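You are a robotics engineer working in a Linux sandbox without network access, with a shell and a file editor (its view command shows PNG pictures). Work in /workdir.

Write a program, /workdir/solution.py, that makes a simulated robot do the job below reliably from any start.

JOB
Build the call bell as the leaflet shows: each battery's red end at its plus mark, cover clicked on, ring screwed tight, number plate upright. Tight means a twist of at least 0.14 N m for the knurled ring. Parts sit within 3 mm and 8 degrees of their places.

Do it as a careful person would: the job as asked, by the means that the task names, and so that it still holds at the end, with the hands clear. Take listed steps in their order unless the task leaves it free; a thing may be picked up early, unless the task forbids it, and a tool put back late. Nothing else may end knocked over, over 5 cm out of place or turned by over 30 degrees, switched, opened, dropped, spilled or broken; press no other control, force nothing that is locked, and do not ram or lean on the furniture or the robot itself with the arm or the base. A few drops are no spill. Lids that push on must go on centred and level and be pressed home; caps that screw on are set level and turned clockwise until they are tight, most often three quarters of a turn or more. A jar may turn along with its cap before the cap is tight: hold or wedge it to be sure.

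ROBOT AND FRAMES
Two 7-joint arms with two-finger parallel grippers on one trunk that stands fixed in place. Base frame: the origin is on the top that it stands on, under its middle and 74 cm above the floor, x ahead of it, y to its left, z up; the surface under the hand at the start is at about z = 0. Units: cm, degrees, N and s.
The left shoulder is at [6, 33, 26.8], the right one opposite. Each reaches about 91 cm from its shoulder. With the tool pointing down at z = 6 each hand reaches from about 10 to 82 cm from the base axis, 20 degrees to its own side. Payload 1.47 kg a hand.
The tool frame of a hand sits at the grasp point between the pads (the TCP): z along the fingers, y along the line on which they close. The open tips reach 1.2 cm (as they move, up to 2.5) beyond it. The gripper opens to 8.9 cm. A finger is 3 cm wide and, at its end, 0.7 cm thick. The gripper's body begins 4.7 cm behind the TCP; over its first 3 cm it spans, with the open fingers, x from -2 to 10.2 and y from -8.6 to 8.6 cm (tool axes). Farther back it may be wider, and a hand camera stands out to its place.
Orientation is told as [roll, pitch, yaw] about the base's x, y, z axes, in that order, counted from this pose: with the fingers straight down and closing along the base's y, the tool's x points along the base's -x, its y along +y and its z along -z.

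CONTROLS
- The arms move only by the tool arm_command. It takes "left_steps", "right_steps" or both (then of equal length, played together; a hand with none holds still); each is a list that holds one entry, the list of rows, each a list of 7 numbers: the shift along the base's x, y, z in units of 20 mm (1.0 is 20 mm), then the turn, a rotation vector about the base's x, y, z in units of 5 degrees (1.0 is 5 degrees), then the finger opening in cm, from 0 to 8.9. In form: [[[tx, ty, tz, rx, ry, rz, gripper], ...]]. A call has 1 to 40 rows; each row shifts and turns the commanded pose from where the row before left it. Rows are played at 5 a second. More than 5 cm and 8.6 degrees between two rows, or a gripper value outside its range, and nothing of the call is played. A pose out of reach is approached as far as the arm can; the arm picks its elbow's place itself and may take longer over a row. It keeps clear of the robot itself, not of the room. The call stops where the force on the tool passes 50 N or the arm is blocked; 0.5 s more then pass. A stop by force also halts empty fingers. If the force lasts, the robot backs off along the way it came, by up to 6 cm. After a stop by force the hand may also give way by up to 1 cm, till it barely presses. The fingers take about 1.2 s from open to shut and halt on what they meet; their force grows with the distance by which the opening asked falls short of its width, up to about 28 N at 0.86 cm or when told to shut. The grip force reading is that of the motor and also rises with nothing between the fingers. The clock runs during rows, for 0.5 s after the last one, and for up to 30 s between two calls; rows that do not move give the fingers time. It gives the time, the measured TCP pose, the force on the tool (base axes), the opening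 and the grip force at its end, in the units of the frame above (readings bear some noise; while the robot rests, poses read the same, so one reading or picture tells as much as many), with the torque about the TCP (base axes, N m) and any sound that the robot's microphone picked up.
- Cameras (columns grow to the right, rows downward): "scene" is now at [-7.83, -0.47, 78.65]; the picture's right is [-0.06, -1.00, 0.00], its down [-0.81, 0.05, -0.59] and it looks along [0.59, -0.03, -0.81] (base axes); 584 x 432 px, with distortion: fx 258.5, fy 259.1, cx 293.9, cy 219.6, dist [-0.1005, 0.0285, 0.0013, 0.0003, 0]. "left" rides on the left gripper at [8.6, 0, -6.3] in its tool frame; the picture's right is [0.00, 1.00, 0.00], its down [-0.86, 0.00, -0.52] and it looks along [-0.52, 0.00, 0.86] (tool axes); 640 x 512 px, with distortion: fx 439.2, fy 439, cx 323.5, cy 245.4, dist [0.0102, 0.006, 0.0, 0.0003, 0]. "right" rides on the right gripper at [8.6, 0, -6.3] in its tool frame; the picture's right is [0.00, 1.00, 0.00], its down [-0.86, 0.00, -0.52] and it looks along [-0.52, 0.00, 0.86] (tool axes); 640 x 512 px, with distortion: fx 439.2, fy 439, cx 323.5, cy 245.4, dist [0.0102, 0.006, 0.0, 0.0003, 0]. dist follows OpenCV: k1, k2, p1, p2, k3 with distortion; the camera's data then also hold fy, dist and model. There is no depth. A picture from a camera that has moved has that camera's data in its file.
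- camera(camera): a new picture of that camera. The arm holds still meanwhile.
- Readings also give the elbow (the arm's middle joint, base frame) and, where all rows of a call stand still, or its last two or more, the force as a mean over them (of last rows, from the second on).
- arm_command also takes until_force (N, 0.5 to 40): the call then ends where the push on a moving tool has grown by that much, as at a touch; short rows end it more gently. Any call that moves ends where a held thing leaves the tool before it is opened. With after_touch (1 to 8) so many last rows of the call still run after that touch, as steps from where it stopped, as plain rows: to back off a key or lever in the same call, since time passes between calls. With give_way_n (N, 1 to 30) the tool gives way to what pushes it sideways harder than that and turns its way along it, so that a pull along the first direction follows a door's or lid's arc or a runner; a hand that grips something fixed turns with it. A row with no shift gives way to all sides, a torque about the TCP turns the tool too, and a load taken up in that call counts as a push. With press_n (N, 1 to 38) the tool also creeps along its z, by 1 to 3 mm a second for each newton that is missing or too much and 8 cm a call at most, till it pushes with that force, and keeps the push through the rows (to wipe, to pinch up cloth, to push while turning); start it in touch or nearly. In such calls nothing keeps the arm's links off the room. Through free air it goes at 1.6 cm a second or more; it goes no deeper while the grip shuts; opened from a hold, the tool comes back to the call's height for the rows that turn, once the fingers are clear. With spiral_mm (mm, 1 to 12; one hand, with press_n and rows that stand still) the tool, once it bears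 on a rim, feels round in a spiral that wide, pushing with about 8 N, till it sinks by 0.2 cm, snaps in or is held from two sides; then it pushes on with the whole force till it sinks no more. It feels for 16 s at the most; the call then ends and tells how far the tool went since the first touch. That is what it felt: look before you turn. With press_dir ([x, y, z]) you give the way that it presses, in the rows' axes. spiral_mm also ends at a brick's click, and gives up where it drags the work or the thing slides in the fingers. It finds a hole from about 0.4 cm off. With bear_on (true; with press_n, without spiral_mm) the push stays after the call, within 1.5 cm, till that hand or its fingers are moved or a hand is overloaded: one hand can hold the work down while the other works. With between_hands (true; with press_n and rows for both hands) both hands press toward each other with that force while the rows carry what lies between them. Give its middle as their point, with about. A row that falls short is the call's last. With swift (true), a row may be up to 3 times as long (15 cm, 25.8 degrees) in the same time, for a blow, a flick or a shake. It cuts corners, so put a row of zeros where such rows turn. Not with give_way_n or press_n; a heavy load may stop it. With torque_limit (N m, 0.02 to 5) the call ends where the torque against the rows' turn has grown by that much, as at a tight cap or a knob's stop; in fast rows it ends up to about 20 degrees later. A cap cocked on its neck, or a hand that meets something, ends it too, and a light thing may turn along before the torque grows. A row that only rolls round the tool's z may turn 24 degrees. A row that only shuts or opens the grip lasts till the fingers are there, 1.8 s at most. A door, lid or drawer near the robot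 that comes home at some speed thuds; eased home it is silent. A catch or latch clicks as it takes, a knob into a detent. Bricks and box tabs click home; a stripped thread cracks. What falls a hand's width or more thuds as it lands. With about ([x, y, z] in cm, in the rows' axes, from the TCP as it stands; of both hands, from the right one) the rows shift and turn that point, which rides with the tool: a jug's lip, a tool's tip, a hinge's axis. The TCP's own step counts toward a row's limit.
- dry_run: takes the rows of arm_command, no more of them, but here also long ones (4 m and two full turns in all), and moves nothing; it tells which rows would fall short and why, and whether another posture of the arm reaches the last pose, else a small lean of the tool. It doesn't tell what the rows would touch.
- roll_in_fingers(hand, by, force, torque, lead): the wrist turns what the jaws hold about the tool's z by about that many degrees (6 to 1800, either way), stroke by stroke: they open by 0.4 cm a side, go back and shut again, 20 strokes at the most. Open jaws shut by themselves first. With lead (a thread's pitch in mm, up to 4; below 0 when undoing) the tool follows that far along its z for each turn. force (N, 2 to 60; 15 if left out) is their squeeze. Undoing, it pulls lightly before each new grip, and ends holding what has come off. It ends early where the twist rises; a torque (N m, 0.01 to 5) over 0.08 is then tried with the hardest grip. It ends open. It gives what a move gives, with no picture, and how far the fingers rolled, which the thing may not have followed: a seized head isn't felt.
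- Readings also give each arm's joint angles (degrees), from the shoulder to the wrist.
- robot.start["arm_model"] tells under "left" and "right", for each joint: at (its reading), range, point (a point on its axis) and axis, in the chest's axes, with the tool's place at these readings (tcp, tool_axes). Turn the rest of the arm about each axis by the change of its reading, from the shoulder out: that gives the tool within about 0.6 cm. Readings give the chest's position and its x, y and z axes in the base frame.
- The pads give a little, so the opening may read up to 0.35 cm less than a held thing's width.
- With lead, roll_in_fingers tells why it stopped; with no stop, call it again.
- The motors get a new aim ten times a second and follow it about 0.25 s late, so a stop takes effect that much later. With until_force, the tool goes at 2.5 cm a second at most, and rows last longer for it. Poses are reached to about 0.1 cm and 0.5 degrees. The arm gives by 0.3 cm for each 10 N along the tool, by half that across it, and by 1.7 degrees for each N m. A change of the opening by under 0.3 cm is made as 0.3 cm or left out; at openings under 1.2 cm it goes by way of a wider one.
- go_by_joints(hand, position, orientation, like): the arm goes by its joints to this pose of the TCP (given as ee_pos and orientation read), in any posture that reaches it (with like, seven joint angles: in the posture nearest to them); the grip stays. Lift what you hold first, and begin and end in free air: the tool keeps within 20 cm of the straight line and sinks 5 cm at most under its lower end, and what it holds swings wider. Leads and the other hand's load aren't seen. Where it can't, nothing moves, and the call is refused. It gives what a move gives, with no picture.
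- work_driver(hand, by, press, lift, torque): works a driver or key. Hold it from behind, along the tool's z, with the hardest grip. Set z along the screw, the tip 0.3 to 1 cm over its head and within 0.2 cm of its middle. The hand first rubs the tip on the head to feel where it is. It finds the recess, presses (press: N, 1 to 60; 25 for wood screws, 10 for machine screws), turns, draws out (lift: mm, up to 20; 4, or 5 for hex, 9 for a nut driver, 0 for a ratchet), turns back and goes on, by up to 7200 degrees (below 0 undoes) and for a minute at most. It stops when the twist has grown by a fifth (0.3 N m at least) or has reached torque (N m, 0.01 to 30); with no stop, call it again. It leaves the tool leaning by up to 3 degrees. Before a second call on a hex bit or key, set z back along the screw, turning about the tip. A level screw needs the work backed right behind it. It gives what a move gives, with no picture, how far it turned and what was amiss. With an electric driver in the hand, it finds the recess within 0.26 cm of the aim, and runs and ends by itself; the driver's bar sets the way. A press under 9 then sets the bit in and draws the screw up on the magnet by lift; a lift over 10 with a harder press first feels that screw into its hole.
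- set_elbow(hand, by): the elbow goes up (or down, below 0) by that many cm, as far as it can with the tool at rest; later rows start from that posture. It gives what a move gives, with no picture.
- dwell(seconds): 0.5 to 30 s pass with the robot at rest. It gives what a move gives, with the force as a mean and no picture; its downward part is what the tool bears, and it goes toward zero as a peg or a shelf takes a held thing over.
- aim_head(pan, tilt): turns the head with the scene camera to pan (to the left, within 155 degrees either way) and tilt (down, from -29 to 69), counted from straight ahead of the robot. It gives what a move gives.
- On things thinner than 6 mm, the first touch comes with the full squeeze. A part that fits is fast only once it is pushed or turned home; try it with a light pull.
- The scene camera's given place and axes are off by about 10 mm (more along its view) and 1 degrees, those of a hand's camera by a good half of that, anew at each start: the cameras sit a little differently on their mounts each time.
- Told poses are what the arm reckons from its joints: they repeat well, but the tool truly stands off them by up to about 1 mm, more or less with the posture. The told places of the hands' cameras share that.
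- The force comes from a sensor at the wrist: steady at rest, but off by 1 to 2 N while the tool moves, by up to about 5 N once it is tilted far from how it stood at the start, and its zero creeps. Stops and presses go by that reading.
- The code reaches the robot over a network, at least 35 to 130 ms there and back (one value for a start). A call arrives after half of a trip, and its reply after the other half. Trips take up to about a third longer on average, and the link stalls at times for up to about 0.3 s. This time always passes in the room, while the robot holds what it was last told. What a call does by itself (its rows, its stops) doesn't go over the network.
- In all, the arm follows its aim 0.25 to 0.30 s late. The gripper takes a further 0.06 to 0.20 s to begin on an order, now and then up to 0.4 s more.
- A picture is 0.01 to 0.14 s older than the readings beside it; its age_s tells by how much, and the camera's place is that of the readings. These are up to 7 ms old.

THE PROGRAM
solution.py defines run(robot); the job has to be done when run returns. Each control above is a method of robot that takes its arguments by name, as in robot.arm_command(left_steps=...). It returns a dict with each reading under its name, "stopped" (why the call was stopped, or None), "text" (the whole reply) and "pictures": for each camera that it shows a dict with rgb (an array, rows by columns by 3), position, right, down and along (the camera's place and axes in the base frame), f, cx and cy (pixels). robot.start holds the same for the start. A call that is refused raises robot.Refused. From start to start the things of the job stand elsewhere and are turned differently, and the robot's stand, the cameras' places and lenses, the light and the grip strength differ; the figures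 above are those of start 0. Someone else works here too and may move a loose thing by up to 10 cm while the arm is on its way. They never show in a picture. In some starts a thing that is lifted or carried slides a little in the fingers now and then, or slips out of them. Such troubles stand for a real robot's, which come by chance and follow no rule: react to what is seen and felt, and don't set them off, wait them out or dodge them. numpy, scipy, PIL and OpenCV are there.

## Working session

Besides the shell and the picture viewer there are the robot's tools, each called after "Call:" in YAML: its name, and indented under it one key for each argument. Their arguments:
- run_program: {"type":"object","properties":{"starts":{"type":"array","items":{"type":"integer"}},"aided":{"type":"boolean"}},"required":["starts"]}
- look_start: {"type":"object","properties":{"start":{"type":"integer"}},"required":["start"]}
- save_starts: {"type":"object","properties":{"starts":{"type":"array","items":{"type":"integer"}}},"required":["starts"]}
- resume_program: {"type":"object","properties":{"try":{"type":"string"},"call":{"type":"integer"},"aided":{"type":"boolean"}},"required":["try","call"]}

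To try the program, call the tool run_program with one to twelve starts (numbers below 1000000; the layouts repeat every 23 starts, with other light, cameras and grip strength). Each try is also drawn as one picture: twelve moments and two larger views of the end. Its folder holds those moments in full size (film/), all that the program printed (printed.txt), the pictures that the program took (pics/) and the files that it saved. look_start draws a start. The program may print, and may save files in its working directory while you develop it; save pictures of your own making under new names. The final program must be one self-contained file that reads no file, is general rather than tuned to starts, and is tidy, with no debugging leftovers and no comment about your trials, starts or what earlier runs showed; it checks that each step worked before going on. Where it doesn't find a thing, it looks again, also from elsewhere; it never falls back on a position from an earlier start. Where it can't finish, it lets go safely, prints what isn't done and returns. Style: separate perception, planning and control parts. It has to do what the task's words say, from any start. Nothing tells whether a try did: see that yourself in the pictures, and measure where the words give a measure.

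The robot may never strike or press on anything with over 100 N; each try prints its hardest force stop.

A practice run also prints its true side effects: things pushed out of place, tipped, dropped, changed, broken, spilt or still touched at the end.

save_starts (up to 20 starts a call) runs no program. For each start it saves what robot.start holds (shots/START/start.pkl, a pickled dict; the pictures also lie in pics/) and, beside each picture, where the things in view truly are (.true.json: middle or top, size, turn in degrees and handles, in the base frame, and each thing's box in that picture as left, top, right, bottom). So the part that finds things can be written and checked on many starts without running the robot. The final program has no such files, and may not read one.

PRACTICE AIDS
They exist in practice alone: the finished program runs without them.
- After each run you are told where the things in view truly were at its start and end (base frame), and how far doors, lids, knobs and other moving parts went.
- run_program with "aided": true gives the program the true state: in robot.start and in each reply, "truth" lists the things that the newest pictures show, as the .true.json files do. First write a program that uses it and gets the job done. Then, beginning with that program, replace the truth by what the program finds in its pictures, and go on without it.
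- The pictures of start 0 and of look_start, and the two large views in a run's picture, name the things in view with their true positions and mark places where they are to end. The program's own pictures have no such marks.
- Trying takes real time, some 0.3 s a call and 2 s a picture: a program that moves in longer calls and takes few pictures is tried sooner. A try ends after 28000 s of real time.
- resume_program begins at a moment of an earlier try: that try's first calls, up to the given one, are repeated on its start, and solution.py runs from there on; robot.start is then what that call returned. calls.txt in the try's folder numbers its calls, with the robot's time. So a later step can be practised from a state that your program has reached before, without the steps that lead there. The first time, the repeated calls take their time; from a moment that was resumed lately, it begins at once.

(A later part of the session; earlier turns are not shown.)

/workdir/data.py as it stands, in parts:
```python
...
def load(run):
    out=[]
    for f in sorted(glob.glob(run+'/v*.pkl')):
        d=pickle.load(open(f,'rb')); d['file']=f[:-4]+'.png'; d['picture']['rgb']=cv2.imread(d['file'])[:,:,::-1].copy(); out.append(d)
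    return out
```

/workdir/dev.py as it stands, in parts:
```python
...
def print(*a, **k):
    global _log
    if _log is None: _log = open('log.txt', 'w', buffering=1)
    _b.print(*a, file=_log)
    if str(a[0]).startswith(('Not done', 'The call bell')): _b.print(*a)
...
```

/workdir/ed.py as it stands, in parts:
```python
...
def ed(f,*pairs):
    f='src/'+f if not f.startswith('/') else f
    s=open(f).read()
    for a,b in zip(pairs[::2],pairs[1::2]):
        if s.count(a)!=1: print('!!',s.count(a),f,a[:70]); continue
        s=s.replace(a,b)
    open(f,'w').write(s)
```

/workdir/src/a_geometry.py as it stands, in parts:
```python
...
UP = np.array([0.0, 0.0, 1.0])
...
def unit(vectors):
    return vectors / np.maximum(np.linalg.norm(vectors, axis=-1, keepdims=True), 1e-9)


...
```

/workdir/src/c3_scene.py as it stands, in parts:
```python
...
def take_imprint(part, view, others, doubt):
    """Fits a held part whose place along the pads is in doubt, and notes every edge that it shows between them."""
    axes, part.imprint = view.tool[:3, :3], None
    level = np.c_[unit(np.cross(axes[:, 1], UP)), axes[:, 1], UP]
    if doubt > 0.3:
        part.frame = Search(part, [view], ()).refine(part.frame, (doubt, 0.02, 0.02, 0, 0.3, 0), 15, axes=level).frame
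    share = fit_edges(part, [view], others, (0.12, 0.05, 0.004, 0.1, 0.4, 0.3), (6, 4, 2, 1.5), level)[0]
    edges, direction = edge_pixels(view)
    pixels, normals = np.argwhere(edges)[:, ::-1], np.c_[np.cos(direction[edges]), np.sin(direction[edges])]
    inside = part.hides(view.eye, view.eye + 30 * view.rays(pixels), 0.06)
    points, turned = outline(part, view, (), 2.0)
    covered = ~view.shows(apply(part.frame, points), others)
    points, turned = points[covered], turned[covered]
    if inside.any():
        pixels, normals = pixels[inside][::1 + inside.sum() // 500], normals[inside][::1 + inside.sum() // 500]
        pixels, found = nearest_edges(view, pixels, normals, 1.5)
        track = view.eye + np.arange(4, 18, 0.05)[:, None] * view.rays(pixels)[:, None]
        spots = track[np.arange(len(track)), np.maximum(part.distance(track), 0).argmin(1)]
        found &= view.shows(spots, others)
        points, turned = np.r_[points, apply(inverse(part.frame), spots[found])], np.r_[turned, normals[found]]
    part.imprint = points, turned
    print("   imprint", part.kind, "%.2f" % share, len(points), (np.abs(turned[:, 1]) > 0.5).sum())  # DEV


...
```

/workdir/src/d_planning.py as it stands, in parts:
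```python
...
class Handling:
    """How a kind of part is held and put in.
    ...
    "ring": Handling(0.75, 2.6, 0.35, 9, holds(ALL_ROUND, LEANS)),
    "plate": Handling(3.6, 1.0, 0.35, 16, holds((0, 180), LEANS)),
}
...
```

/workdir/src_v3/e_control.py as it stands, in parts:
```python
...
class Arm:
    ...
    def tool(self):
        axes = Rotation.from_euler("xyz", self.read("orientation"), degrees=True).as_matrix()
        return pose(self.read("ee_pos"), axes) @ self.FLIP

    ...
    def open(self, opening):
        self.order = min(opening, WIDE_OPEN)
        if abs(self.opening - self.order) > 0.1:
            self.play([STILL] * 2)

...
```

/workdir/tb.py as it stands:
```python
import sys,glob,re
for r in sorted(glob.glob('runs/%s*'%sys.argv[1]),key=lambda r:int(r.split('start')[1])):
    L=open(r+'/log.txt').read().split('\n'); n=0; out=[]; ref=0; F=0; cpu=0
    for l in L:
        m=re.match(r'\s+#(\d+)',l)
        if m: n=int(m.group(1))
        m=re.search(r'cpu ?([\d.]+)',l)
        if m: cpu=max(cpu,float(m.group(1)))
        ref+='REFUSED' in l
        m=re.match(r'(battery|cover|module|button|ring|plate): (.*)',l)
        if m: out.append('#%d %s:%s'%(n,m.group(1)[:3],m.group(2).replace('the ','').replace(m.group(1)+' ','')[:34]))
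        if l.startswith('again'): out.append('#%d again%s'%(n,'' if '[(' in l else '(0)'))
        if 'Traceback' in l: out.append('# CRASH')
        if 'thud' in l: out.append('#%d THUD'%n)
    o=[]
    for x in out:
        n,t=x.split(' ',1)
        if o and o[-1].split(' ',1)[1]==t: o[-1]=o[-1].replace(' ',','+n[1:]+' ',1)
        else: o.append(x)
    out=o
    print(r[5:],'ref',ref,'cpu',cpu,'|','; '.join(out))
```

```bash
cd /workdir && cat src/b_models.py; grep -n "^def \|^class \|^[A-Z_]* =" src/a_geometry.py; cat dev.py
```

```text
# ======================================================================================
# Models: the things of the kit, the gripper and the arms
# ======================================================================================

class Shape:
    """What a kind of thing is made of, in its own frame.

    solids show their edges, marks are outlines on them, studs only stand in the way;
    paint gives points that look like each colour from above and from the sides;
    a soft shape shows only its silhouette; mistakes are the turns by which a first guess may be off;
    a round shape has an axis, 0 for x or 2 for z.
    """

    def __init__(self, solids, paint, marks=(), studs=(), soft=False, mistakes=(0,), axis=None):
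        self.solids, self.marks, self.studs = list(solids), list(marks), list(studs)
        self.paint = {colour: np.array(points, float) for colour, points in paint.items()}
        self.soft, self.mistakes, self.axis = soft, mistakes, axis
        self.corners = np.concatenate([piece.corners() for piece in self.solids or self.marks])
        self.middle = (self.corners.min(0) + self.corners.max(0)) / 2
        self.top = self.corners[:, 2].max()
        self.reach = np.linalg.norm(self.corners - self.middle, axis=1).max()
        self.skin = np.concatenate([piece.skin(1.2) for piece in self.solids or self.marks])


def around(centre, half):
    return centre - half, centre + half


def rings(*circles):
    return np.concatenate([radius * circle(12) + height * UP for radius, height in circles])


def spread_over(half_x, half_y, heights, count=5):
    return grid(np.linspace(-half_x, half_x, count), np.linspace(-half_y, half_y, count), heights)


HOLDER, COLLAR, SLOT = (3.7, -1.2), (-3.7, -1.2), (0.0, 3.9)
FLOOR = 1.4
BAYS = (HOLDER[0] - 1.35, HOLDER[0] + 1.35)


def posts(bays, y, zs):
    """The eight posts that keep two batteries from rolling."""
    return [Box(around(bay + dx, 0.15), around(y + dy, 0.3), zs) for bay, dx, dy in grid(bays, (-0.9, 0.9), (-1.8, 1.8))]


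def foot_shape(fitted=()):
    """The foot with the parts that have been fitted to it, given as pairs of a shape and its seat."""
    base = Box(around(0, 7.46), around(0, 4.97), (0.22, 1.3))
    holder = Box(around(HOLDER[0], 2.46), around(HOLDER[1], 2.86), (FLOOR, 1.66))
    slot = Box(around(SLOT[0], 3.25), around(SLOT[1], 0.6), (FLOOR, 2.35))
    mouth = Mark(grid(around(SLOT[0], 2.96), around(SLOT[1], 0.3), [2.35])[[0, 1, 3, 2, 0]])
    solids, studs = [base, holder, slot, Drum(2.36, (FLOOR, 1.96), COLLAR, 2.02)], posts(BAYS, HOLDER[1], (1.7, 2.4))
    studs += [Box(around(bay, 0.45), around(HOLDER[1] + end, 0.1), (1.7, 2.7)) for bay, end in grid(BAYS, (-2.62, 2.62))]
    top = spread_over(6.7, 4.2, [1.3], 7)
    top = top[(holder.distance(top) > 1.0) & (np.linalg.norm(top[:, :2] - COLLAR, axis=1) > 3.0 * bool(fitted))]
    paint = {"dark": top} if fitted else {"dark": top, "white": spread_over(1.9, 0.8, [1.7], 4) + (*HOLDER, 0)}
    for shape, seat in fitted:
        (solids if "grey" in shape.paint else studs).extend(solid.moved(seat) for solid in shape.solids)
        if "grey" in shape.paint:
            paint["grey"] = apply(seat, shape.paint["grey"])
    return Shape(solids, paint, [mouth], studs, mistakes=(0, 60, 120, 180, 240, 300) if fitted else (0,))


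def battery_shape():
    """A battery that lies along x, with its red end ahead."""
    axle = shift(z=0.7) @ turn(y=90)
    paint = {"dark": apply(axle, rings((0.35, -2), (0.35, -1), (0.35, 0.1))), "red": apply(axle, rings((0.35, 1.4), (0.35, 2)))}
    return Shape([Drum(0.68, zs).moved(axle) for zs in ((-2.44, 0.83), (0.83, 2.44))], paint, axis=0)


def leaflet_shape():
    slope, length = np.degrees(np.arctan2(9.65, 26.5)), np.hypot(9.65, 26.5)
    sheets = [Box((-21, 21), (-0.05, 0.05), (-length, 0)).moved(shift(z=26.5) @ turn(x=side * slope)) for side in (-1, 1)]
    face = grid(np.linspace(-19.5, 19.5, 9), [0], np.linspace(-12.5, 12.5, 6))
    return Shape(sheets, {"print": np.concatenate([apply(sheet.frame, face) for sheet in sheets])})


def fingers_shape():
    """The wide open fingers in the tool frame, with the outline that they show to the hand camera."""
    lines = np.array([[(-1.603, 4.523, -1.48), (-1.611, 4.523, 0.52)], [(-0.903, 4.523, 1.216), (0.997, 4.523, 1.224)],
                      [(1.397, 4.72, 1.214), (1.397, 5.08, 1.214)], [(1.514, 5.216, 0.632), (1.517, 5.216, -0.168)]])
    return Shape([], {"dark": grid((-1.1, 0, 1.1), (-4.55, 4.55), (-1, 0, 0.9))},
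                 [Mark(line * (1, side, 1)) for line in lines for side in (-1, 1)])


SHAPES = {
    "fingers": fingers_shape(),
    "foot": foot_shape(),
    "battery": battery_shape(),
    "cover": Shape([Box(around(0, 2.78), around(0, 3.18), (0, 2.15))], {"grey": spread_over(2.4, 2.8, [2.15])},
                   mistakes=(0, 30, 60, 90, 120, 150)),
    "module": Shape([Drum(1.95, (0.08, 1.6)), Drum(0.29, (1.6, 2.0))], {"green": rings((1.65, 0.35), (1.65, 1.3), (1, 1))}, axis=2),
    "button": Shape([Drum(1.96, (0.03, 0.18)), Drum(1.56, (0.18, 1.44))], {"red": rings((1.7, 0.1), (1.3, 1.2), (1, 0.5))},
                    soft=True, axis=2),
    "ring": Shape([Drum(2.8, (0.03, 2.18), bore=1.65)], {"brass": rings((2.5, 0.4), (2.5, 1.9), (2.05, 2.15))}, axis=2),
    "plate": Shape([Box(around(0, 2.88), around(0, 0.24), (0, 5.98))], {"cream": spread_over(2.5, 0, [1.6, 3.5, 5.5, 5.9])}),
    "battery board": Shape([Box(around(0, 6.96), around(0, 9.47), (0, 0.96))], {"wood": spread_over(6.2, 8.7, [1], 7)},
                           studs=posts((-2.5, 2.5), -5, (1, 1.7)), mistakes=(0, 45, 90, 135)),
    "parts board": Shape([Box(around(0, 8.46), around(0, 9.46), (0, 0.96)), Box(around(0, 3.23), around(7.5, 0.58), (1, 1.97))],
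                         {"wood": spread_over(7.7, 8.7, [1], 7)}, mistakes=range(0, 360, 45)),
    "leaflet": leaflet_shape(),
}
PARTS = ("battery", "cover", "module", "button", "ring", "plate")
STAND = shift(0, 7.5, 1.0)


class Thing:
    """A thing on the table, as far as the robot knows it; while it is held, the imprint stands for its outline."""

    def __init__(self, kind, frame=None):
        self.kind, self.shape, self.frame = kind, SHAPES[kind], frame
        self.score, self.imprint = 0.0, None

    def at(self, frame):
        """The same thing in another pose."""
        result = copy.copy(self)
        result.frame = frame
        return result

    @property
    def middle(self):
        return apply(self.frame, self.shape.middle)

    def distance(self, points):
        local = apply(inverse(self.frame), points)
        return np.min([solid.distance(local) for solid in self.shape.solids + self.shape.studs], axis=0)

    def may_hide(self, eye, points):
        rays, to_middle = unit(points - eye), self.middle - eye
        return (np.linalg.norm(np.cross(rays, to_middle), axis=1) < self.shape.reach + 1).any()

    def hides(self, eye, points, swell):
        back = inverse(self.frame)
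        eye, points = apply(back, eye), apply(back, points)
        return np.any([solid.hides(eye, points, swell) for solid in self.shape.solids + self.shape.studs], axis=0)


class World:
    """All that has been found on the table; up to the height unseen, there may be more."""

    def __init__(self):
        self.things = []
        self.cloth = None
        self.unseen = 28.0

    def all(self, *kinds):
        return [thing for thing in self.things if thing.kind in kinds]

    def first(self, kind):
        return next(iter(self.all(kind)), None)

    def besides(self, *things):
        return [thing for thing in self.things if thing not in things]


MAST = [Drum(4.8, (0, 4.8)), Drum(4.2, (4.8, 8)), Box((-14, 7.1), (-2.6, 2.6), (8, 10.8)), Box((-10, 2.2), (-2.2, 2.2), (10.8, 70))]
EASY_RANGE = np.array([(-170, 170), (-63, 110), (-90, 90), (29, 170), (-170, 170), (-90, 170), (-166, 166)])
WIDE_OPEN = 8.9
PAD_HALF = 1.55
CAMERA_MOUNT = shift(8.6, 0, -6.3) @ turn(y=-31.1) @ turn(z=90)


def tip_depth(opening):
    """How far the fingertips reach beyond the TCP; they swing on links."""
    return np.sqrt(5.5 ** 2 - ((opening - 1.9) / 2) ** 2) - 3.0


def finger_boxes(opening):
    tip, inner = tip_depth(opening), opening / 2
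    boxes = []
    for side in (-1, 1):
        boxes.append(Box(around(0, PAD_HALF), side * np.array([inner, inner + 0.7]), (tip - 4.2, tip)))
        boxes.append(Box((-0.95, 0.95), side * np.array([inner + 0.7, inner + 1.25]), (tip - 4.2, tip - 1.0)))
    return boxes


def link_boxes(opening):
    tip, inner = tip_depth(opening), opening / 2
    return [Box((-1.9, 1.9), side * np.array([inner + 0.3, inner + 3.0]), (-4.7, tip - 3.4)) for side in (-1, 1)]


def body_boxes(opening):
    knuckle = 5.5 + 0.35 * opening
    return link_boxes(opening) + [Box((-3.4, 3.4), (-5.2, 5.2), (-15, -4.7)), Box((-1.9, 1.9), (-knuckle, knuckle), (-9, -4.5)),
                                  Box((3.4, 11.1), (-1.9, 1.9), (-9.6, -5.5)), Box((-5.8, -3.4), (-2.5, 2.5), (-11, -7))]


@lru_cache
def fingertip_points(opening):
    """Points close together on the ends of the fingers, in the tool frame."""
    points = np.concatenate([box.skin(0.27) for box in finger_boxes(opening)[::2]])
    return points[points[:, 2] > tip_depth(opening) - 1.4]


@lru_cache
def gripper_points(opening):
    """Points on the fingers and points on the rest of the gripper, in the tool frame."""
    fingers = np.concatenate([box.skin(0.8) for box in finger_boxes(opening)])
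    return fingers[fingers[:, 2] > tip_depth(opening) - 3], np.concatenate([box.skin(3.5) for box in body_boxes(opening)])


class Chain:
    """The kinematics of one arm."""

    def __init__(self, start, hand):
        model = start["arm_model"][hand]
        chest = pose(start["chest position"], np.transpose(start["chest axes"]))
        self.zero = np.array(model["at"], float)
        self.limits = np.clip(np.array(model["range"], float) + (6, -6), EASY_RANGE[:, :1], EASY_RANGE[:, 1:])
        self.points = apply(chest, model["point"])
        self.axes = unit(np.array(model["axis"], float) @ chest[:3, :3].T)
        self.tool = chest @ pose(model["tcp"], Rotation.from_matrix(np.transpose(model["tool_axes"])).as_matrix())
        self.shoulder = self.points[0]
        self.column = [Drum(radius, zs, self.shoulder[:2]) for radius, zs in ((6.4, (0, 1.3)), (5.0, (1.3, 14)), (6.5, (14, 33)))]

    def forward(self, joints):
        """For each row of joint angles: the tool's pose, the joints' places and their axes."""
        angles = np.radians(np.atleast_2d(joints) - self.zero)
        frames = np.tile(np.eye(4), (len(angles), 1, 1))
        points, axes = [], []
        for point, axis, angle in zip(self.points, self.axes, angles.T):
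            points.append(frames[:, :3, :3] @ point + frames[:, :3, 3])
            axes.append(frames[:, :3, :3] @ axis)
            cross = np.cross(np.eye(3), axis)
            step = np.tile(np.eye(4), (len(angles), 1, 1))
            step[:, :3, :3] += np.sin(angle)[:, None, None] * cross + (1 - np.cos(angle))[:, None, None] * (cross @ cross)
            step[:, :3, 3] = point - step[:, :3, :3] @ point
            frames = frames @ step
        return frames @ self.tool, np.stack(points, 1), np.stack(axes, 1)

    def solve(self, tools, seeds, free_rounds=0):
        """Joint angles near the seeds for each tool pose, and whether they reach it.

        For the first free_rounds, the last joint may go round past its stop.
        """
        joints = np.array(np.broadcast_to(seeds, (len(tools), 7)), float)
        at_stop = np.zeros(joints.shape, bool)
        for index in range(20 + free_rounds):
            now, points, axes = self.forward(joints)
            spin = Rotation.from_matrix(tools[:, :3, :3] @ now[:, :3, :3].swapaxes(1, 2)).as_rotvec()
            error = np.c_[tools[:, :3, 3] - now[:, :3, 3], 20 * spin]
            ease = np.where(at_stop, 0.01, [1, 1, 0.3, 1, 0.6, 1, 1])
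            rates = np.concatenate([np.cross(axes, now[:, None, :3, 3] - points), 20 * axes], 2) * ease[..., None]
            gram = rates.swapaxes(1, 2) @ rates + 0.5 * np.eye(6)
            step = np.degrees((rates @ np.linalg.solve(gram, error[..., None]))[..., 0]) * ease
            wanted = joints + step * np.minimum(1, 20 / np.maximum(np.abs(step).max(1, keepdims=True), 1e-9))
            joints = np.clip(wanted, *self.limits.T)
            if index < free_rounds:
                joints[:, 6] = wanted[:, 6] = (wanted[:, 6] + 180) % 360 - 180
            at_stop = joints != wanted
        return joints, (np.linalg.norm(error, axis=1) < 0.1) & (np.abs(joints[:, 2]) < 75)

    def postures(self, tools):
        """Joint angles with the elbow up for each tool pose; close to the shoulder the wrist is turned over."""
        out = tools[:, :3, 3] - 12 * tools[:, :3, 2] - self.shoulder
        bearing = np.degrees(np.arctan2(out[:, 1], out[:, 0])) * np.sign(self.axes[0, 2])
        joints, reached = np.zeros((len(tools), 7)), np.zeros(len(tools), bool)
        for seed, limit in (((20, 0, 100, 0, 60), np.inf), ((-5, 0, 155, 150, -25), 32), ((-5, 0, 155, -150, -25), 32)):
            todo = ~reached & (np.hypot(out[:, 0], out[:, 1]) < limit)
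            if todo.any():
                seeds = np.c_[bearing[todo], np.tile([*seed, 0], (todo.sum(), 1))]
                now, _, axes = self.forward(seeds)
                wanted, has = tools[todo, :3, 0], now[:, :3, 0]
                seeds[:, 6] = np.degrees(np.arctan2((np.cross(has, wanted) * axes[:, 6]).sum(1), (has * wanted).sum(1)))
                joints[todo], reached[todo] = self.solve(tools[todo], seeds, 10)
        return joints, reached

    def spheres(self, joints):
        """Centres and radii of balls that cover the arm from the upper arm to the flange."""
        tools, points, axes = self.forward(joints)
        elbow, wrist, flange = points[:, 3], points[:, 5], points[:, 6]
        bend = wrist + axes[:, 4] * ((elbow - wrist) * axes[:, 4]).sum(1, keepdims=True)
        centres = [(points[:, 0] + points[:, 2]) / 2, points[:, 2], elbow]
        centres += [bend + share * (wrist - bend) for share in (0, 0.2, 0.4, 0.6, 0.8, 1)]
        centres += [flange - depth * tools[:, :3, 2] for depth in (9.7, 5, 0.5)]
        return np.stack(centres, 1), np.array([8, 8, 9, 7, 6.5, 6.5, 6.5, 7, 7.5, 7, 6, 5.5])

    @lru_cache
    def all_spheres(self, joints):
        """Centres and radii of balls that cover the column, the arm and the gripper in one posture."""
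        centres, radii = self.spheres(joints)
        column = grid(*self.shoulder[:2, None], (4, 12, 20, 28))
        hand = apply(self.forward(joints)[0][0], [(0, 0, -9), (8, 0, -8), (0, 0, -1)])
        return np.r_[column, centres[0], hand], np.r_[5.5, 5.5, 7, 7, radii, 9, 4, 7]

    def bodies(self, joints):
        """Convex heaps of points that cover the arm, with its column and its gripper."""
        centres, radii = self.spheres(joints)
        ball = unit(grid((-1, 0, 1), (-1, 0, 1), (-1, 0, 1)))
        balls = [centre + radius * ball for centre, radius in zip([self.shoulder, *centres[0]], [8, *radii])]
        hand = apply(self.forward(joints)[0][0], np.concatenate(gripper_points(WIDE_OPEN)))
        column = np.concatenate([solid.corners() for solid in self.column])
        return [column, hand] + [np.r_[a, b] for a, b in zip(balls, balls[1:])]


20:class Trouble(Exception):
24:class NoWay(Trouble):
28:class Lost(Trouble):
36:UP = np.array([0.0, 0.0, 1.0])
39:def pose(position=(0, 0, 0), axes=None):
47:def shift(x=0.0, y=0.0, z=0.0):
51:def turn(x=0.0, y=0.0, z=0.0):
56:def nudge(vector):
63:def inverse(frame):
67:def apply(frames, points):
75:def unit(vectors):
79:def angle_between(a, b):
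83:def difference(goal, start):
89:def turned_about(point, spin, frame):
94:def yaw_of(frame):
98:def standing(x, y, z=0.0, yaw=0.0):
102:def grid(*ranges):
107:def circle(count):
112:def along_line(a, b, spacing):
119:def slab_span(origin, steps, half):
126:class Solid:
138:class Box(Solid):
178:class Drum(Solid):
227:class Mark:


# ---- development wrapper (not part of the final program) ----
import pickle as _pickle, time as _time
np.set_printoptions(precision=2, suppress=True, linewidth=200)
import builtins as _b
_log = None; _P = []
def print(*a, **k):
    global _log
    if _log is None: _log = open('log.txt', 'w', buffering=1)
    _b.print(*a, file=_log)
    if str(a[0]).startswith(('Not done', 'The call bell')): _b.print(*a)
class _Proxy:
    def __init__(s, robot):
        s._r = robot; s.start = robot.start; s.Refused = robot.Refused; s.last = robot.start; s.n = 0; s.calls = 0; s.tag = ''; s.cpu = _time.process_time()
    def __getattr__(s, name):
        def call(**k):
            s.calls += 1
            cpu = _time.process_time() - s.cpu
            try:
                o = getattr(s._r, name)(**k)
            except s.Refused as e:
                print('   #%d %s REFUSED %s' % (s.calls, name, str(e)[:200]), np.array(k.get('position', [0])), np.array(k.get('like', [0]))); raise
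            if 'left_ee_pos' in o: s.last = o
            if name == 'camera':
                s.truth = o.get('truth'); s.n += 1; c = k['camera']; p = dict(o['pictures'][c])
                cv2.imwrite('v%03d.png' % s.n, p.pop('rgb')[:, :, ::-1])
                _pickle.dump(dict(camera=c, picture=p, truth=o.get('truth'), tag=s.tag, last={a: b for a, b in s.last.items() if a not in ('pictures', 'truth', 'arm_model')}), open('v%03d.pkl' % s.n, 'wb'))
                print('   #%d picture %d %s cpu %.1f' % (s.calls, s.n, c, cpu))
            elif name in ('arm_command', 'go_by_joints'):
                h = k.get('hand') or ('left' if 'left_steps' in k else 'right')
                extra = [l[:230].replace('the force on the tool changed by as much as was asked; the commanded pose now lies on the row\'s line, as far along as the tool go','TOUCH') for l in o['text'].split('\n') if not l.startswith(('left_', 'right_', 'clock', 'chest', 'head')) and 'joints allow' not in l and not l.startswith('stops so far')]
                opts = {a: b for a, b in k.items() if a not in ('left_steps', 'right_steps', 'hand', 'position', 'orientation', 'like')}
                print('   #%d t%.0f cpu%.1f %s %s' % (s.calls, o['clock'], cpu, name[:2], h[0]), o[h + '_ee_pos'], o[h + '_orientation'], 'F', o[h + '_ft_force'], 'Mz', o[h + '_moment'][2], 'w', o[h + '_grip_width'],
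                      *(['q', np.round(o[h + '_joint angles']).astype(int).tolist(), 'dq', int(np.abs(np.array(o[h + '_joint angles']) - k['like']).max())] if 'like' in k else []), opts or '', extra or '')
            s.cpu = _time.process_time()
            return o
        return call
_run = run
def run(robot):
    _pickle.dump({a: b for a, b in robot.start.items() if a != 'pictures'}, open('start.pkl', 'wb'))
    try:
        _P.append(_Proxy(robot)); _run(_P[0])
    except Exception:
        import traceback; print(traceback.format_exc()); raise
_transfers = Planner.transfers
def _dump(self, arms, part, goals, asides):
    link = arms[0].link; w = self.world
    _pickle.dump(dict(things=[(t.kind, t.frame) for t in w.things], part=w.things.index(part), cloth=None if w.cloth is None else w.cloth.data, goals=goals,
                      rests=[a.rest for a in self.arms], last={a: b for a, b in link.readings.items() if a not in ('pictures', 'truth', 'arm_model')}), open('state%03d.pkl' % link.robot.calls, 'wb'))
    return _transfers(self, arms, part, goals, asides)
Planner.transfers = _dump
_fit_load, _imprint = fit_load, take_imprint
_loads = []
def _note(tag, part, view, before):
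    _loads.append(dict(tag=tag, kind=part.kind, n=_P[0].n, before=before, after=part.frame, error=view.camera.error, imprint=part.imprint)); _pickle.dump(_loads, open('loads.pkl', 'wb'))
def fit_load(part, view):
    before = part.frame; r = _fit_load(part, view); _note('fit', part, view, before); _truth(part); return r
def take_imprint(part, view, *a):
    before = part.frame; _imprint(part, view, *a); _note('imprint', part, view, before); _truth(part)
_NAMES = {'bell battery': 'battery', 'battery cover': 'cover', 'radio module': 'module', 'bell button': 'button', 'knurled ring': 'ring', 'table number plate': 'plate'}
def _truth(part):
    c = [np.array(t['centre']) - part.middle for t in _P[0].truth or [] if _NAMES.get(t['name']) == part.kind]
    if c: print('      true-est', min(c, key=np.linalg.norm))
```

```bash
cd /workdir && ls runs | tail -15 && cat lg.py && cat ed.py && cat build.sh && python tb.py 024 | cut -c1-400
```

```text
023_start4
023_start41
023_start9
024_start12
024_start13
024_start15
024_start17
024_start19
024_start20
024_start21
024_start22
024_start24
024_start3
024_start4
024_start7
import sys,re,glob
# lg.py run [mode] [from] [to]: mode s = only the program's prints, a = all
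r=glob.glob('runs/'+sys.argv[1])[0]; mode=sys.argv[2] if len(sys.argv)>2 else 's'
a,b=(int(sys.argv[3]),int(sys.argv[4])) if len(sys.argv)>4 else (0,1e9); n=0; pic=0
for l in open(r+'/log.txt'):
    m=re.match(r'\s+#(\d+)',l)
    if m: n=int(m.group(1))
    p=re.search(r'picture (\d+)',l)
    if p: pic=int(p.group(1))
    if not a<=n<=b: continue
    l=re.sub(r'\[ +','[',re.sub(r' +',' ',l.rstrip())).replace(' ]',']')
    l=re.sub(r"\[?[\"'](left|right) joints allow[^\]]*\][\"'],? ?\]?",'',l)
    l=re.sub(r"'stops so far[^']*',? ?",'',l).replace('np.float64','').replace(' []','')
    if not m: print('%d/p%d'%(n,pic),l[:330])
    elif mode=='a' or 'REFUSED' in l or re.search(r"\[['\"]",l) and 'TOUCH' not in l: print(l[:420])
import sys
def ed(f,*pairs):
    f='src/'+f if not f.startswith('/') else f
    s=open(f).read()
    for a,b in zip(pairs[::2],pairs[1::2]):
        if s.count(a)!=1: print('!!',s.count(a),f,a[:70]); continue
        s=s.replace(a,b)
    open(f,'w').write(s)
#!/bin/sh
cat src/*.py dev.py > solution.py && python -m py_compile solution.py && python -m pyflakes solution.py 2>/dev/null | head
024_start3 ref 0 cpu 12.8 | #101 bat:slipped out of fingers
024_start4 ref 2 cpu 12.2 | #84 bat:slipped out of fingers; #88,132 again; #158 cov:it did not go into its seat; #158,158,158,158,158,158,158,158,158,158,158 cov:there is no free place for it
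024_start7 ref 3 cpu 11.5 | #185 mod:is no longer where it was; #197 mod:fingers did not close on it; #203,209,215,221,227,233,239,245,251 mod:is no longer where it was
024_start12 ref 0 cpu 11.7 | #81 bat:slipped out of fingers; #110 again; #217,228,265,277 but:it did not go into its seat
024_start13 ref 3 cpu 11.9 | #223 but:it did not go into its seat; #273 again; #327,330 pla:left hand met something on its way; #337 pla:slipped out of fingers; #341,343,345 again(0); #353 again; #357 again(0); #359 again; #363,365 again(0); #367 again; #374,380 pla:is no longer where it was; #384 again; #388,390,392,400,412,426 again(0); #437 again; #441 again(0); #443 again; #447,449,451 again(0
024_start15 ref 0 cpu 11.7 | #57,72,89,104,119,134,149,164,181,196 bat:it is not home yet; #323 mod:it did not go into its seat; #393 mod:there is no way to get hold of it; #421 again
024_start17 ref 0 cpu 11.8 | #221 rin:slipped out of fingers
024_start19 ref 0 cpu 11.9 | 
024_start20 ref 0 cpu 12.1 | #160 THUD; #160 mod:slipped out of fingers; #208,219 mod:it did not go into its seat; #221 mod:slipped out of fingers; #296,310 mod:it did not go into its seat
024_start21 ref 0 cpu 12.5 | #222 but:it did not go into its seat
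024_start22 ref 0 cpu 11.8 | #73 bat:slipped out of fingers; #77 again; #90 bat:fingers did not close on it; #94 again
024_start24 ref 0 cpu 11.7 | 
```

```bash
cd /workdir && sed -n 1,242p src/a_geometry.py | sed -n '1,35p;119,242p'
```

```text
"""Builds the call bell: batteries, cover, radio module, button, ring and number plate.

Lengths are in cm, angles in degrees, forces in N. A pose is a 4 x 4 matrix.
The parts of the program: geometry and models, perception, planning, control, and the job itself.
"""
import copy
from collections import namedtuple
from contextlib import suppress
from functools import lru_cache

import cv2
import numpy as np
from scipy.ndimage import distance_transform_edt
from scipy.sparse.csgraph import dijkstra
from scipy.spatial import cKDTree
from scipy.spatial.distance import cdist
from scipy.spatial.transform import Rotation


class Trouble(Exception):
    """A step did not work out."""


class NoWay(Trouble):
    """The arm cannot get there."""


class Lost(Trouble):
    """A thing is nowhere to be seen."""


# ======================================================================================
# Geometry
# ======================================================================================

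def slab_span(origin, steps, half):
    """Where the rays origin + t * step enter and leave the box of these half sizes."""
    steps = np.where(np.abs(steps) < 1e-9, 1e-9, steps)
    first, second = (-half - origin) / steps, (half - origin) / steps
    return np.minimum(first, second).max(1), np.maximum(first, second).min(1)


class Solid:
    """A simple body; its frame places it in the thing that it is part of."""

    def __init__(self, frame):
        self.frame, self.back = frame, inverse(frame)

    def moved(self, frame):
        result = copy.copy(self)
        Solid.__init__(result, frame @ self.frame)
        return result


class Box(Solid):
    """A box between given bounds in x, y and z."""

    def __init__(self, xs, ys, zs):
        bounds = np.array([xs, ys, zs], float)
        super().__init__(pose(bounds.mean(1)))
        self.half = np.abs(bounds[:, 1] - bounds[:, 0]) / 2

    def corners(self, swell=0.0):
        return apply(self.frame, grid(*[(-h, h) for h in self.half + swell]))

    def skin(self, spacing):
        """Points that cover the surface."""
        points = grid(*[np.linspace(-h, h, int(np.ceil(2 * h / spacing)) + 1) for h in self.half])
        return apply(self.frame, points[(np.abs(points) > self.half - 1e-6).any(1)])

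    def distance(self, points):
        gap = np.abs(apply(self.back, points)) - self.half
        return np.linalg.norm(np.maximum(gap, 0), axis=-1) + np.minimum(gap.max(-1), 0)

    def hides(self, eye, points, swell):
        """Which points the box, grown by swell, hides from the eye."""
        origin = apply(self.back, eye)
        enter, leave = slab_span(origin, apply(self.back, points) - origin, self.half + swell)
        return (enter < leave) & (enter < 1) & (leave > 0)

    def edges(self, eye, spacing):
        """The edges that face the eye, as pairs of points and directions."""
        origin = apply(self.back, eye)
        lines = []
        for axis in range(3):
            i, j = (axis + 1) % 3, (axis + 2) % 3
            for a, b in grid((-1, 1), (-1, 1)):
                if a * origin[i] > self.half[i] or b * origin[j] > self.half[j]:
                    ends = np.zeros((2, 3))
                    ends[:, [axis, i, j]] = [(-1, a, b), (1, a, b)]
                    lines.append(along_line(*apply(self.frame, ends * self.half), spacing))
        return lines


class Drum(Solid):
    """A cylinder along z, hollow if it has a bore."""

    def __init__(self, radius, zs, centre=(0, 0), bore=0.0):
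        super().__init__(shift(*centre, np.mean(zs)))
        self.radius, self.bore, self.half = radius, bore, abs(zs[1] - zs[0]) / 2

    def corners(self):
        rim = self.radius * circle(32)
        return apply(self.frame, np.r_[rim - self.half * UP, rim + self.half * UP])

    def skin(self, spacing):
        rim = self.radius * circle(max(6, int(2 * np.pi * self.radius / spacing)))
        heights = np.linspace(-self.half, self.half, int(np.ceil(2 * self.half / spacing)) + 1)
        return apply(self.frame, np.concatenate([rim + height * UP for height in heights]))

    def distance(self, points):
        local = apply(self.back, points)
        side = np.hypot(local[..., 0], local[..., 1]) - self.radius
        end = np.abs(local[..., 2]) - self.half
        return np.hypot(np.maximum(side, 0), np.maximum(end, 0)) + np.minimum(np.maximum(side, end), 0)

    def hides(self, eye, points, swell):
        origin = apply(self.back, eye)
        steps = apply(self.back, points) - origin
        enter, leave = slab_span(origin[2:], steps[:, 2:], self.half + swell)
        enter, leave = np.maximum(enter, 0), np.minimum(leave, 1)
        nearest = -(steps[:, :2] @ origin[:2]) / np.maximum((steps[:, :2] ** 2).sum(1), 1e-9)
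        inner, first, last = (np.linalg.norm(origin[:2] + t[:, None] * steps[:, :2], axis=1)
                              for t in (np.clip(nearest, enter, leave), enter, leave))
        return (enter < leave) & (inner < self.radius + swell) & (np.maximum(first, last) > self.bore - swell)

    def edges(self, eye, spacing):
        origin = apply(self.back, eye)
        lines = []
        for side in (-1, 1):
            open_end = side * origin[2] > self.half
            for radius in (self.radius, self.bore) if open_end and self.bore else (self.radius,):
                out = circle(max(8, int(2 * np.pi * radius / spacing)))
                out = out[open_end | (out @ origin > radius)]
                lines.append((radius * out + side * self.half * UP, np.cross(UP, out)))
        reach = np.hypot(*origin[:2])
        if reach > self.radius:
            for angle in np.arctan2(origin[1], origin[0]) + np.arccos(self.radius / reach) * np.array([-1, 1]):
                middle = self.radius * np.array([np.cos(angle), np.sin(angle), 0])
                lines.append(along_line(middle - self.half * UP, middle + self.half * UP, spacing))
        return [(apply(self.frame, points), directions @ self.frame[:3, :3].T) for points, directions in lines]


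class Mark:
    """A line that shows on a thing and runs through these points."""

    def __init__(self, points):
        self.points = np.array(points, float)

    def corners(self):
        return self.points

    def skin(self, spacing):
        return np.concatenate([points for points, _ in self.edges(None, spacing)])

    def edges(self, eye, spacing):
        return [along_line(a, b, spacing) for a, b in zip(self.points, self.points[1:])]
```

```bash
cd /workdir && python lg.py 024_start12 s 195 320 | grep -v "refit\|board" | cut -c1-200; echo; python lg.py 024_start15 a 33 60 | cut -c1-220
```

```text
199/p56  check button 0.97 [0.03 -0.05 0. 0.02 0.04 -0.38]
205/p57  imprint button 0.36 334 252
205/p57  true-est [-0.07 -0.02 0.06]
206/p57  placing 2.8
209/p58  load button steady 0.16 [0.55 0.26 0.09 0.09 0.09] change [0. 0. 0.] [0. 0. -0.]
209/p58  true-est [-0.03 -0.06 -0.01]
209/p58  foot [1.05 1.] change [0.07 0. 0. 0. 0. -0.27]
212/p59  load button steady 0.18 [0.55 0.22 0.13 0.16 0.15] change [0. 0. 0.] [0. 0. -0.]
212/p59  true-est [-0.06 -0.04 0.]
212/p59  foot [0.83 0.78] change [0. 0.01 0. -0. 0. 0.01]
214/p59  first touch 0.58
 #215 t365 cpu0.0 ar l [53.11, 7.31, 6.56] [-0.1, 55.4, 155.4] F [0.5, 1.7, 7.5] Mz -0.09 w 3.15 {'press_n': 6, 'press_dir': [0.0, 0.0, -1.0], 'spiral_mm': 2.5} ['the left tool went since the first to
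216/p59  after spiral 0.57
217/p59 button: it did not go into its seat
217/p59  placing 2.4
219/p60  load button steady 0.20 [0.55 0.23 0.17 0.19 0.2] change [0. 0. 0.] [0. 0. -0.]
219/p60  true-est [-0.03 0. 0.04]
219/p60  foot [1.02 0.97] change [-0.02 0. -0. 0. 0. 0.03]
223/p61  load button steady 0.24 [0.55 0.27 0.2 0.2 0.2] change [0. 0. 0.] [0. 0. -0.]
223/p61  true-est [-0.08 -0.04 -0.01]
223/p61  foot [0.88 0.83] change [-0. -0.03 0. -0. -0. 0.01]
225/p61  first touch 0.56
 #226 t393 cpu0.0 ar l [53.09, 7.23, 6.53] [-0.1, 55.7, 155.0] F [1.4, 0.7, 6.8] Mz -0.12 w 3.15 {'press_n': 6, 'press_dir': [0.0, 0.0, -1.0], 'spiral_mm': 2.5} ['the left tool went since the first to
227/p61  after spiral 0.54
228/p61 button: it did not go into its seat
239/p63  level 0.46 0.63 tilt 6.2
239/p63 locate button [45.94 24.74 1.37] yaw -134.4 tilt 0.0 [0.64 0.6]
239/p63  misfit 19.14 -2.36 0.0
239/p63 plans [('left', (0.5), 0.0), ('left', (0.7), 0.0), ('left', (0.8), 0.0), ('left', (1.2), 0.0)]
242/p64  check button 0.79 [-0.13 -0.26 -0. 0.03 0.02 0.17]
247/p65  imprint button 0.00 367 268
247/p65  true-est [0.3 0.77 -0.6]
248/p65  placing 0.1
251/p66  load button steady 0.74 [0.94] change [0. 0. 0.] [0. 0. 0.]
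251/p66  true-est [0.56 0.78 -0.44]
251/p66  foot [0.71 0.67] change [-0.01 0.01 0. -0.05 0.03 0.18]
257/p67  load button steady 0.32 [0.55 0.5 0.5 0.53 0.54] change [0. 0. 0.] [0. 0. 0.]
257/p67  true-est [0.57 0.78 -0.53]
257/p67  foot [0.75 0.7] change [-0.02 -0.03 0.03 -0.04 0.04 -0.01]
262/p67  first touch 0.73
 #263 t460 cpu0.0 ar l [55.0, 7.72, 6.53] [-0.1, -1.0, 50.6] F [0.3, 5.2, 6.3] Mz 0.0 w 3.13 {'press_n': 6, 'press_dir': [0.0, 0.0, -1.0], 'spiral_mm': 2.5} ['the left tool went since the first touch:
264/p67  after spiral 0.69
265/p67 button: it did not go into its seat
265/p67  placing 0.0
267/p68  load button steady 0.29 [0.55 0.39 0.32 0.33 0.35] change [0. 0. 0.] [0. 0. 0.]
267/p68  true-est [0.5 0.7 -0.44]
267/p68  foot [0.74 0.69] change [0.01 0.03 0. -0.05 0.02 -0.1]
271/p69  load button steady 0.31 [0.55 0.29 0.34 0.29 0.31] change [0. 0. 0.] [0. 0. 0.]
271/p69  true-est [0.55 0.66 -0.42]
271/p69  foot [0.75 0.7] change [-0.02 -0.04 0.03 -0.05 0.03 0.03]
274/p69  first touch 0.81
 #275 t488 cpu0.0 ar l [54.65, 7.92, 6.58] [-0.1, 0.2, 51.0] F [0.0, 0.3, 5.0] Mz -0.01 w 3.13 {'press_n': 6, 'press_dir': [0.0, 0.0, -1.0], 'spiral_mm': 2.5} ['the left tool went since the first touc
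276/p69  after spiral 0.74
277/p69 button: it did not go into its seat
287/p71  level 0.86 0.86 tilt 0.9
287/p71 locate button [60.95 23.85 0.72] yaw -100.9 tilt 0.0 [0.75 0.78]
287/p71  misfit 17.45 -3.02 0.0
287/p71 plans [('left', (0.2), 0.0), ('left', (0.3), 0.0), ('left', (0.3), 0.0), ('left', (0.3), 0.0)]
290/p72  check button 0.73 [0.01 -0.02 0. 0.01 -0.01 -0.01]
295/p73  imprint button 0.97 350 265
295/p73  true-est [-0.07 -0.01 0.08]
296/p73  placing 0.1
299/p74  load button steady 0.70 [0.9] change [0. 0. 0.] [-0. -0. -0.]
299/p74  true-est [-0.08 0.02 0.09]
299/p74  foot [0.71 0.65] change [-0.02 -0.01 0. -0.06 -0.01 -0.08]
304/p75  load button steady 0.56 [0.76 0.58 0.59 0.02 -0.03] change [0. 0. 0.] [0. 0. -0.]
304/p75  true-est [-0.04 0.02 0.04]
304/p75  foot [0.72 0.67] change [0.01 0.02 -0.01 -0.06 -0.03 -0.02]
307/p75  first touch -0.04
313/p77  level 0.65 0.71 tilt 8.4
313/p77 locate button [54.52 7.55 3.74] yaw -131.3 tilt 0.0 [0.72 0.73]
313/p77  misfit 0.09 0.00 0.0
317/p79  level 0.82 0.83 tilt 0.5
317/p79 locate ring [64.12 1.42 2.06] yaw 49.7 tilt 0.0 [0.76 0.79]
317/p79  misfit 11.42 -0.94 0.0
317/p79 plans [('left', (0.9), 0.0), ('left', (1.0), 0.0), ('left', (1.1), 0.0), ('left', (1.2), 0.0)]

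 #33 picture 12 left cpu 0.0
33/p12  load battery steady 0.47 [0.67 0.49 0.48 0.46 0.43] change [0. 0. 0.] [0. 0. 0.]
33/p12  true-est [0.03 0.04 0.14]
33/p12  foot [0.78 0.74] change [0.04 0.01 0.04 -0.04 -0.01 -0.14]
 #34 t61 cpu0.4 ar l [55.07, 18.89, 6.27] [0.2, 25.0, 167.0] F [0.1, -0.3, -0.4] Mz 0.0 w 1.36 {'until_force': 12}
 #35 picture 13 left cpu 0.0
35/p13  load battery steady 0.51 [0.71 0.5 0.49 0.44 0.41] change [0. 0. 0.] [0. -0. 0.]
35/p13  true-est [-0.04 0.02 0.13]
35/p13  foot [0.78 0.73] change [0.01 0.03 0.03 -0.02 -0.03 -0.07]
 #36 t63 cpu0.4 ar l [54.96, 18.87, 6.05] [-0.4, 24.7, 166.8] F [0.1, -0.3, -0.2] Mz 0.02 w 1.36 {'until_force': 12}
 #37 t64 cpu0.0 ar l [55.1, 18.92, 6.13] [0.4, 24.5, 166.5] F [0.2, -0.4, -0.6] Mz 0.0 w 1.36 {'until_force': 12}
 #38 t66 cpu0.0 ar l [55.17, 18.88, 5.68] [0.4, 24.9, 166.5] F [-0.2, -0.1, 0.0] Mz -0.03 w 1.36 {'until_force': 4.5} ['stopped in row 8 (left hand): TOUCHt']
38/p13  first touch 0.90
 #39 t69 cpu0.0 ar l [55.12, 18.96, 5.14] [0.3, 26.2, 166.7] F [0.1, -0.4, 0.2] Mz 0.01 w 1.36 {'press_n': 18, 'press_dir': [0.0, 0.0, -1.0], 'spiral_mm': 2.5} ['the left tool went since the first touch: [-0.11, 0.08, -0
 #40 t70 cpu0.0 ar l [55.14, 18.93, 5.15] [0.3, 26.2, 166.7] F [-0.1, -0.2, 0.1] Mz 0.01 w 1.36
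40/p13  after spiral 0.36
 #41 t71 cpu0.0 ar l [55.14, 18.93, 5.14] [0.3, 26.2, 166.7] F [0.1, -0.5, 0.0] Mz 0.02 w 1.96
 #42 t73 cpu0.0 ar l [55.15, 18.98, 8.43] [0.3, 26.2, 166.7] F [0.0, -0.4, -0.3] Mz 0.01 w 1.96
 #43 t74 cpu0.4 go l [49.67, 20.43, 12.89] [0.2, 31.1, 164.9] F [0.3, -0.4, -0.2] Mz -0.01 w 1.96 q [16, -4, -2, 156, -7, -2, 7] dq 3
 #44 picture 14 left cpu 0.0
 #45 t77 cpu0.2 go l [58.1, 18.1, 13.95] [-0.1, -13.0, 165.1] F [0.2, 0.3, -0.5] Mz 0.02 w 1.96 q [14, 29, 2, 91, -1, 73, 2] dq 1
 #46 picture 15 left cpu 0.0
46/p15  refit foot [0.82 0.64] [0.02 -0.06 0.01 -0.01 -0.02 0.19]
46/p15 locate battery [55.34 18.82 2.9] yaw -13.5 tilt 14.3 [0.78 0.69]
46/p15  misfit 2.74 0.50 165.7
46/p15  misfit 0.23 0.50 14.3
 #47 t79 cpu0.6 ar l [58.09, 18.13, 13.95] [-0.2, -13.0, 165.1] F [0.2, 0.2, -0.5] Mz 0.02 w 0.0
 #48 t80 cpu0.0 go l [55.09, 18.86, 8.75] [-0.2, -0.1, -164.8] F [0.1, 0.1, -0.3] Mz 0.01 w 0.0 q [19, 19, -3, 118, 1, 44, 30] dq 2
 #49 t82 cpu0.0 ar l [55.1, 18.87, 7.02] [0.3, 0.2, -165.0] F [0.3, -0.2, -0.1] Mz 0.0 w 0.0 {'until_force': 12}
 #50 t84 cpu0.0 ar l [55.17, 18.86, 6.28] [0.3, 0.3, -165.0] F [0.2, 0.1, -0.2] Mz 0.0 w 0.0 {'until_force': 4.5} ['stopped in row 10 (left hand): TOUCHt']
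50/p15  touch 0.78
 #51 t87 cpu0.0 ar l [55.18, 18.85, 6.27] [0.2, 0.2, -165.0] F [-0.6, 0.1, 0.5] Mz 0.0 w 0.0 {'until_force': 30} ['stopped in row 11 (left hand): TOUCHt']
51/p15  pressed 0.77
 #52 t89 cpu0.0 ar l [55.08, 18.86, 8.45] [0.2, -0.2, -165.0] F [0.3, -0.1, -0.5] Mz -0.01 w 0.0
 #53 t90 cpu0.0 ar l [55.1, 18.82, 8.44] [-0.2, -0.2, -165.2] F [0.3, 0.3, -0.4] Mz 0.0 w 5.0
 #54 t92 cpu0.4 go l [55.65, 18.93, 14.55] [-0.1, -0.1, -165.3] F [0.3, -0.3, -0.3] Mz 0.0 w 5.0 q [16, 14, 0, 114, 0, 53, 31] dq 0
 #55 picture 16 left cpu 0.0
 #56 t94 cpu0.2 go l [56.78, 16.28, 14.12] [0.1, -13.0, 119.8] F [0.0, -0.3, -0.3] Mz 0.01 w 5.0 q [21, 25, 0, 97, -9, 68, -35] dq 1
 #57 picture 17 left cpu 0.0
57/p17  refit foot [0.56 0.69] [-0.06 -0.02 -0.01 -0. 0.01 -0.32]
57/p17 locate battery [55.1 18.81 2.69] yaw -12.9 tilt 13.3 [0.77 0.68]
57/p17  misfit 0.04 0.29 13.3
57/p17 battery: it is not home yet
 #58 t96 cpu0.9 go l [56.56, 16.23, 13.95] [0.0, -12.9, 120.0] F [-0.1, -0.1, -0.2] Mz 0.01 w 5.0 q [21, 25, 0, 98, -9, 68, -34] dq 1
 #59 picture 18 left cpu 0.0
 #60 t98 cpu0.2 go l [57.96, 19.59, 13.91] [0.0, -12.9, -165.0] F [0.4, 0.2, -0.6] Mz 0.0 w 5.0 q [12, 26, 0, 95, 6, 70, 24] dq 0
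```

```bash
cd /workdir && cat > p1.py <<'EOF'
from ed import ed
ed('c3_scene.py', '''    axes, part.imprint = view.tool[:3, :3], None
    level = np.c_[unit(np.cross(axes[:, 1], UP)), axes[:, 1], UP]
''', '''    across, part.imprint = view.tool[:3, 1], None
    along = unit(np.cross(across, UP))
    level = np.c_[along, across, np.cross(along, across)]
''')
ed('d_planning.py', 'Handling(3.6, 1.0', 'Handling(2.2, 1.0')
EOF
python p1.py; cat lab.py; cat e23.py; python - <<'EOF'
import pickle,glob
fs=sorted(glob.glob('/workdir/runs/024_start20/v*.pkl'))
for f in fs[48:52]:
    d=pickle.load(open(f,'rb'))
    print(f[-8:],[t for t in d['truth'] if 'module' in t['name']])
fs=sorted(glob.glob('/workdir/runs/024_start13/v*.pkl'))
d=pickle.load(open(fs[95],'rb')); print([t for t in d['truth'] if 'plate' in t['name']])
EOF
```

```text
import sys,time
from data import *
from mont import mont
_src=''.join(open(f).read() for f in sorted(glob.glob('src/*.py')))
exec(compile(_src,'ALL','exec')); open('ALL','w').write(_src)
np.set_printoptions(precision=2,suppress=True,linewidth=200)
exec(open('collect.py').read().split('def run')[0])
def tool_of(l,h): return pose(l[h+'_ee_pos'],Rotation.from_euler('xyz',l[h+'_orientation'],degrees=True).as_matrix())@turn(y=180)
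def session(run):
    D=load(run); cams={}; V=[]; T=[]; st=pickle.load(open(run+'/start.pkl','rb')); ch={h:Chain(st,h) for h in('left','right')}
    for d in D:
        c=d['camera']; l=d['last']
        cams.setdefault(c,Camera(None if c=='scene' else inverse(tool_of(l,c))@told_pose(d['picture']))); v=View(cams[c],d['picture'],l.get(c+'_grip_width')); v.robot_bodies=[b for h in ch for b in ch[h].bodies(np.array(l[h+'_joint angles']))[:1 if h==c else None]]+[m.corners() for m in MAST]; v.tag=d['tag']; v.name=c; v.file=d['file']; v.last=l; V.append(v)
        for t in d['truth'] or []:
            if not any(u['name']==t['name'] and np.linalg.norm(np.subtract(u['centre'],t['centre']))<1 for u in T): T.append(t)
    return cams,V,T
def draw(view,things,others=(),box=None,zoom=2,gamma=.7,size=None):
    im=cv2.imread(view.file); 
    if box is None:
        c=view.project(things[0].middle); r=size or int(things[0].shape.reach*view.focal[0]/np.linalg.norm(things[0].middle-view.eye)*1.2); box=(int(c[0]-r),int(c[1]-r),2*r,2*r); zoom=zoom*190/(2*r)
    M=np.array([[zoom,0,(.5-box[0])*zoom-.5],[0,zoom,(.5-box[1])*zoom-.5]])
    im=cv2.warpAffine((255*(im/255.)**gamma).astype(np.uint8),M,(int(box[2]*zoom),int(box[3]*zoom)),flags=cv2.INTER_CUBIC)
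    for t in things:
        P,_=outline(t,view,[o for o in list(others)+list(things) if o is not t])
        for u in view.project(apply(t.frame,P))@M[:,:2].T+M[:,2]: cv2.circle(im,tuple(int(x*16) for x in u),16,(255,255,0),-1,cv2.LINE_AA,4)
    return im

import re
def replay(run):
    """session with the cameras calibrated as in the log"""
    cams,V,T=session(run); hand=None
    for l in open(run+'/log.txt'):
        m=re.search(r'picture \d+ (\w+)',l)
        if m: hand=m.group(1)
        if l.startswith('calibrate'):
            e=np.array(re.findall(r'\[(.*?)\]',l)[1].replace(',',' ').split(),float); cams[hand].error=nudge(e); cams[hand].calibrated=True
    for h,c in cams.items(): c.table=table_colour([v for v in V if v.camera is c][:4])
    return cams,[None]+V
def truths(view,kind=None):
    T=pickle.load(open(view.file[:-4]+'.pkl','rb'))['truth'] or []
    return [t for t in from_truth([t for t in T if 'centre' in t]).things if kind in(None,t.kind)]
def sheet(ims,name,cols=4):
    ims=list(ims); ims+=[ims[0]*0]*(-len(ims)%cols); cv2.imwrite('v/'+name,np.vstack([np.hstack(ims[i:i+cols]) for i in range(0,len(ims),cols)]))
def recal(run):
    """session with the cameras calibrated by the fingers"""
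    import io,contextlib,os
    cams,V,T=session(run)
    for h,c in cams.items():
        vs=[v for v in V if v.camera is c]
        if h=='scene': c.table=table_colour(vs); continue
        M=np.mean([inverse(tool_of(v.last,h))@v.told for v in vs],0); c.mount=pose(M[:3,3],Rotation.from_matrix(M[:3,:3]).as_matrix())
        for v in vs: v.tool=v.told@inverse(c.mount)
        c.table=table_colour(vs[:4])
        with contextlib.redirect_stdout(io.StringIO()): calibrate(c,[v for v in vs if v.opening>8.8][:4])
    return cams,[None]+V
import sys,cv2,numpy as np
ims=[]
for a in sys.argv[1:]:
    run,ns=a.split(':')
    for n in map(int,ns.split(',')):
        im=cv2.imread('runs/%s/v%03d.png'%(run,n))[60:512,100:552]; im=cv2.resize((255*(im/255.)**.7).astype(np.uint8),(330,330),interpolation=cv2.INTER_AREA); cv2.putText(im,run[9:]+':%d'%n,(5,20),0,.6,(0,255,0),2); ims.append(im)
c=5 if len(ims)>8 else 4; ims+=[ims[0]*0]*(-len(ims)%c); cv2.imwrite('v/a.png',np.vstack([np.hstack(ims[i:i+c]) for i in range(0,len(ims),c)]))
v049.pkl [{'name': 'radio module', 'centre': [48.5, 17.4, 2.5], 'size': [3.9, 3.9, 2.1], 'yaw': 99.0, 'tilt': 180, 'foot_top_z': [1.4, 3.5]}]
v050.pkl [{'name': 'radio module', 'centre': [48.5, 17.4, 2.5], 'size': [3.9, 3.9, 2.1], 'yaw': 99.0, 'tilt': 180, 'foot_top_z': [1.4, 3.5]}]
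v051.pkl [{'name': 'radio module', 'centre': [48.4, 17.4, 2.5], 'size': [3.9, 3.9, 2.1], 'yaw': 100.0, 'tilt': 180, 'foot_top_z': [1.4, 3.5]}]
v052.pkl [{'name': 'radio module', 'centre': [48.4, 17.4, 5.4], 'size': [3.9, 3.9, 2.1], 'yaw': 96.0, 'tilt': 179, 'foot_top_z': [4.3, 6.5]}]
[{'name': 'table number plate', 'centre': [57.6, 24.8, 0.3], 'size': [5.8, 0.5, 6.0], 'yaw': -50.0, 'tilt': 90, 'foot_top_z': [0.0, 0.5]}]
```

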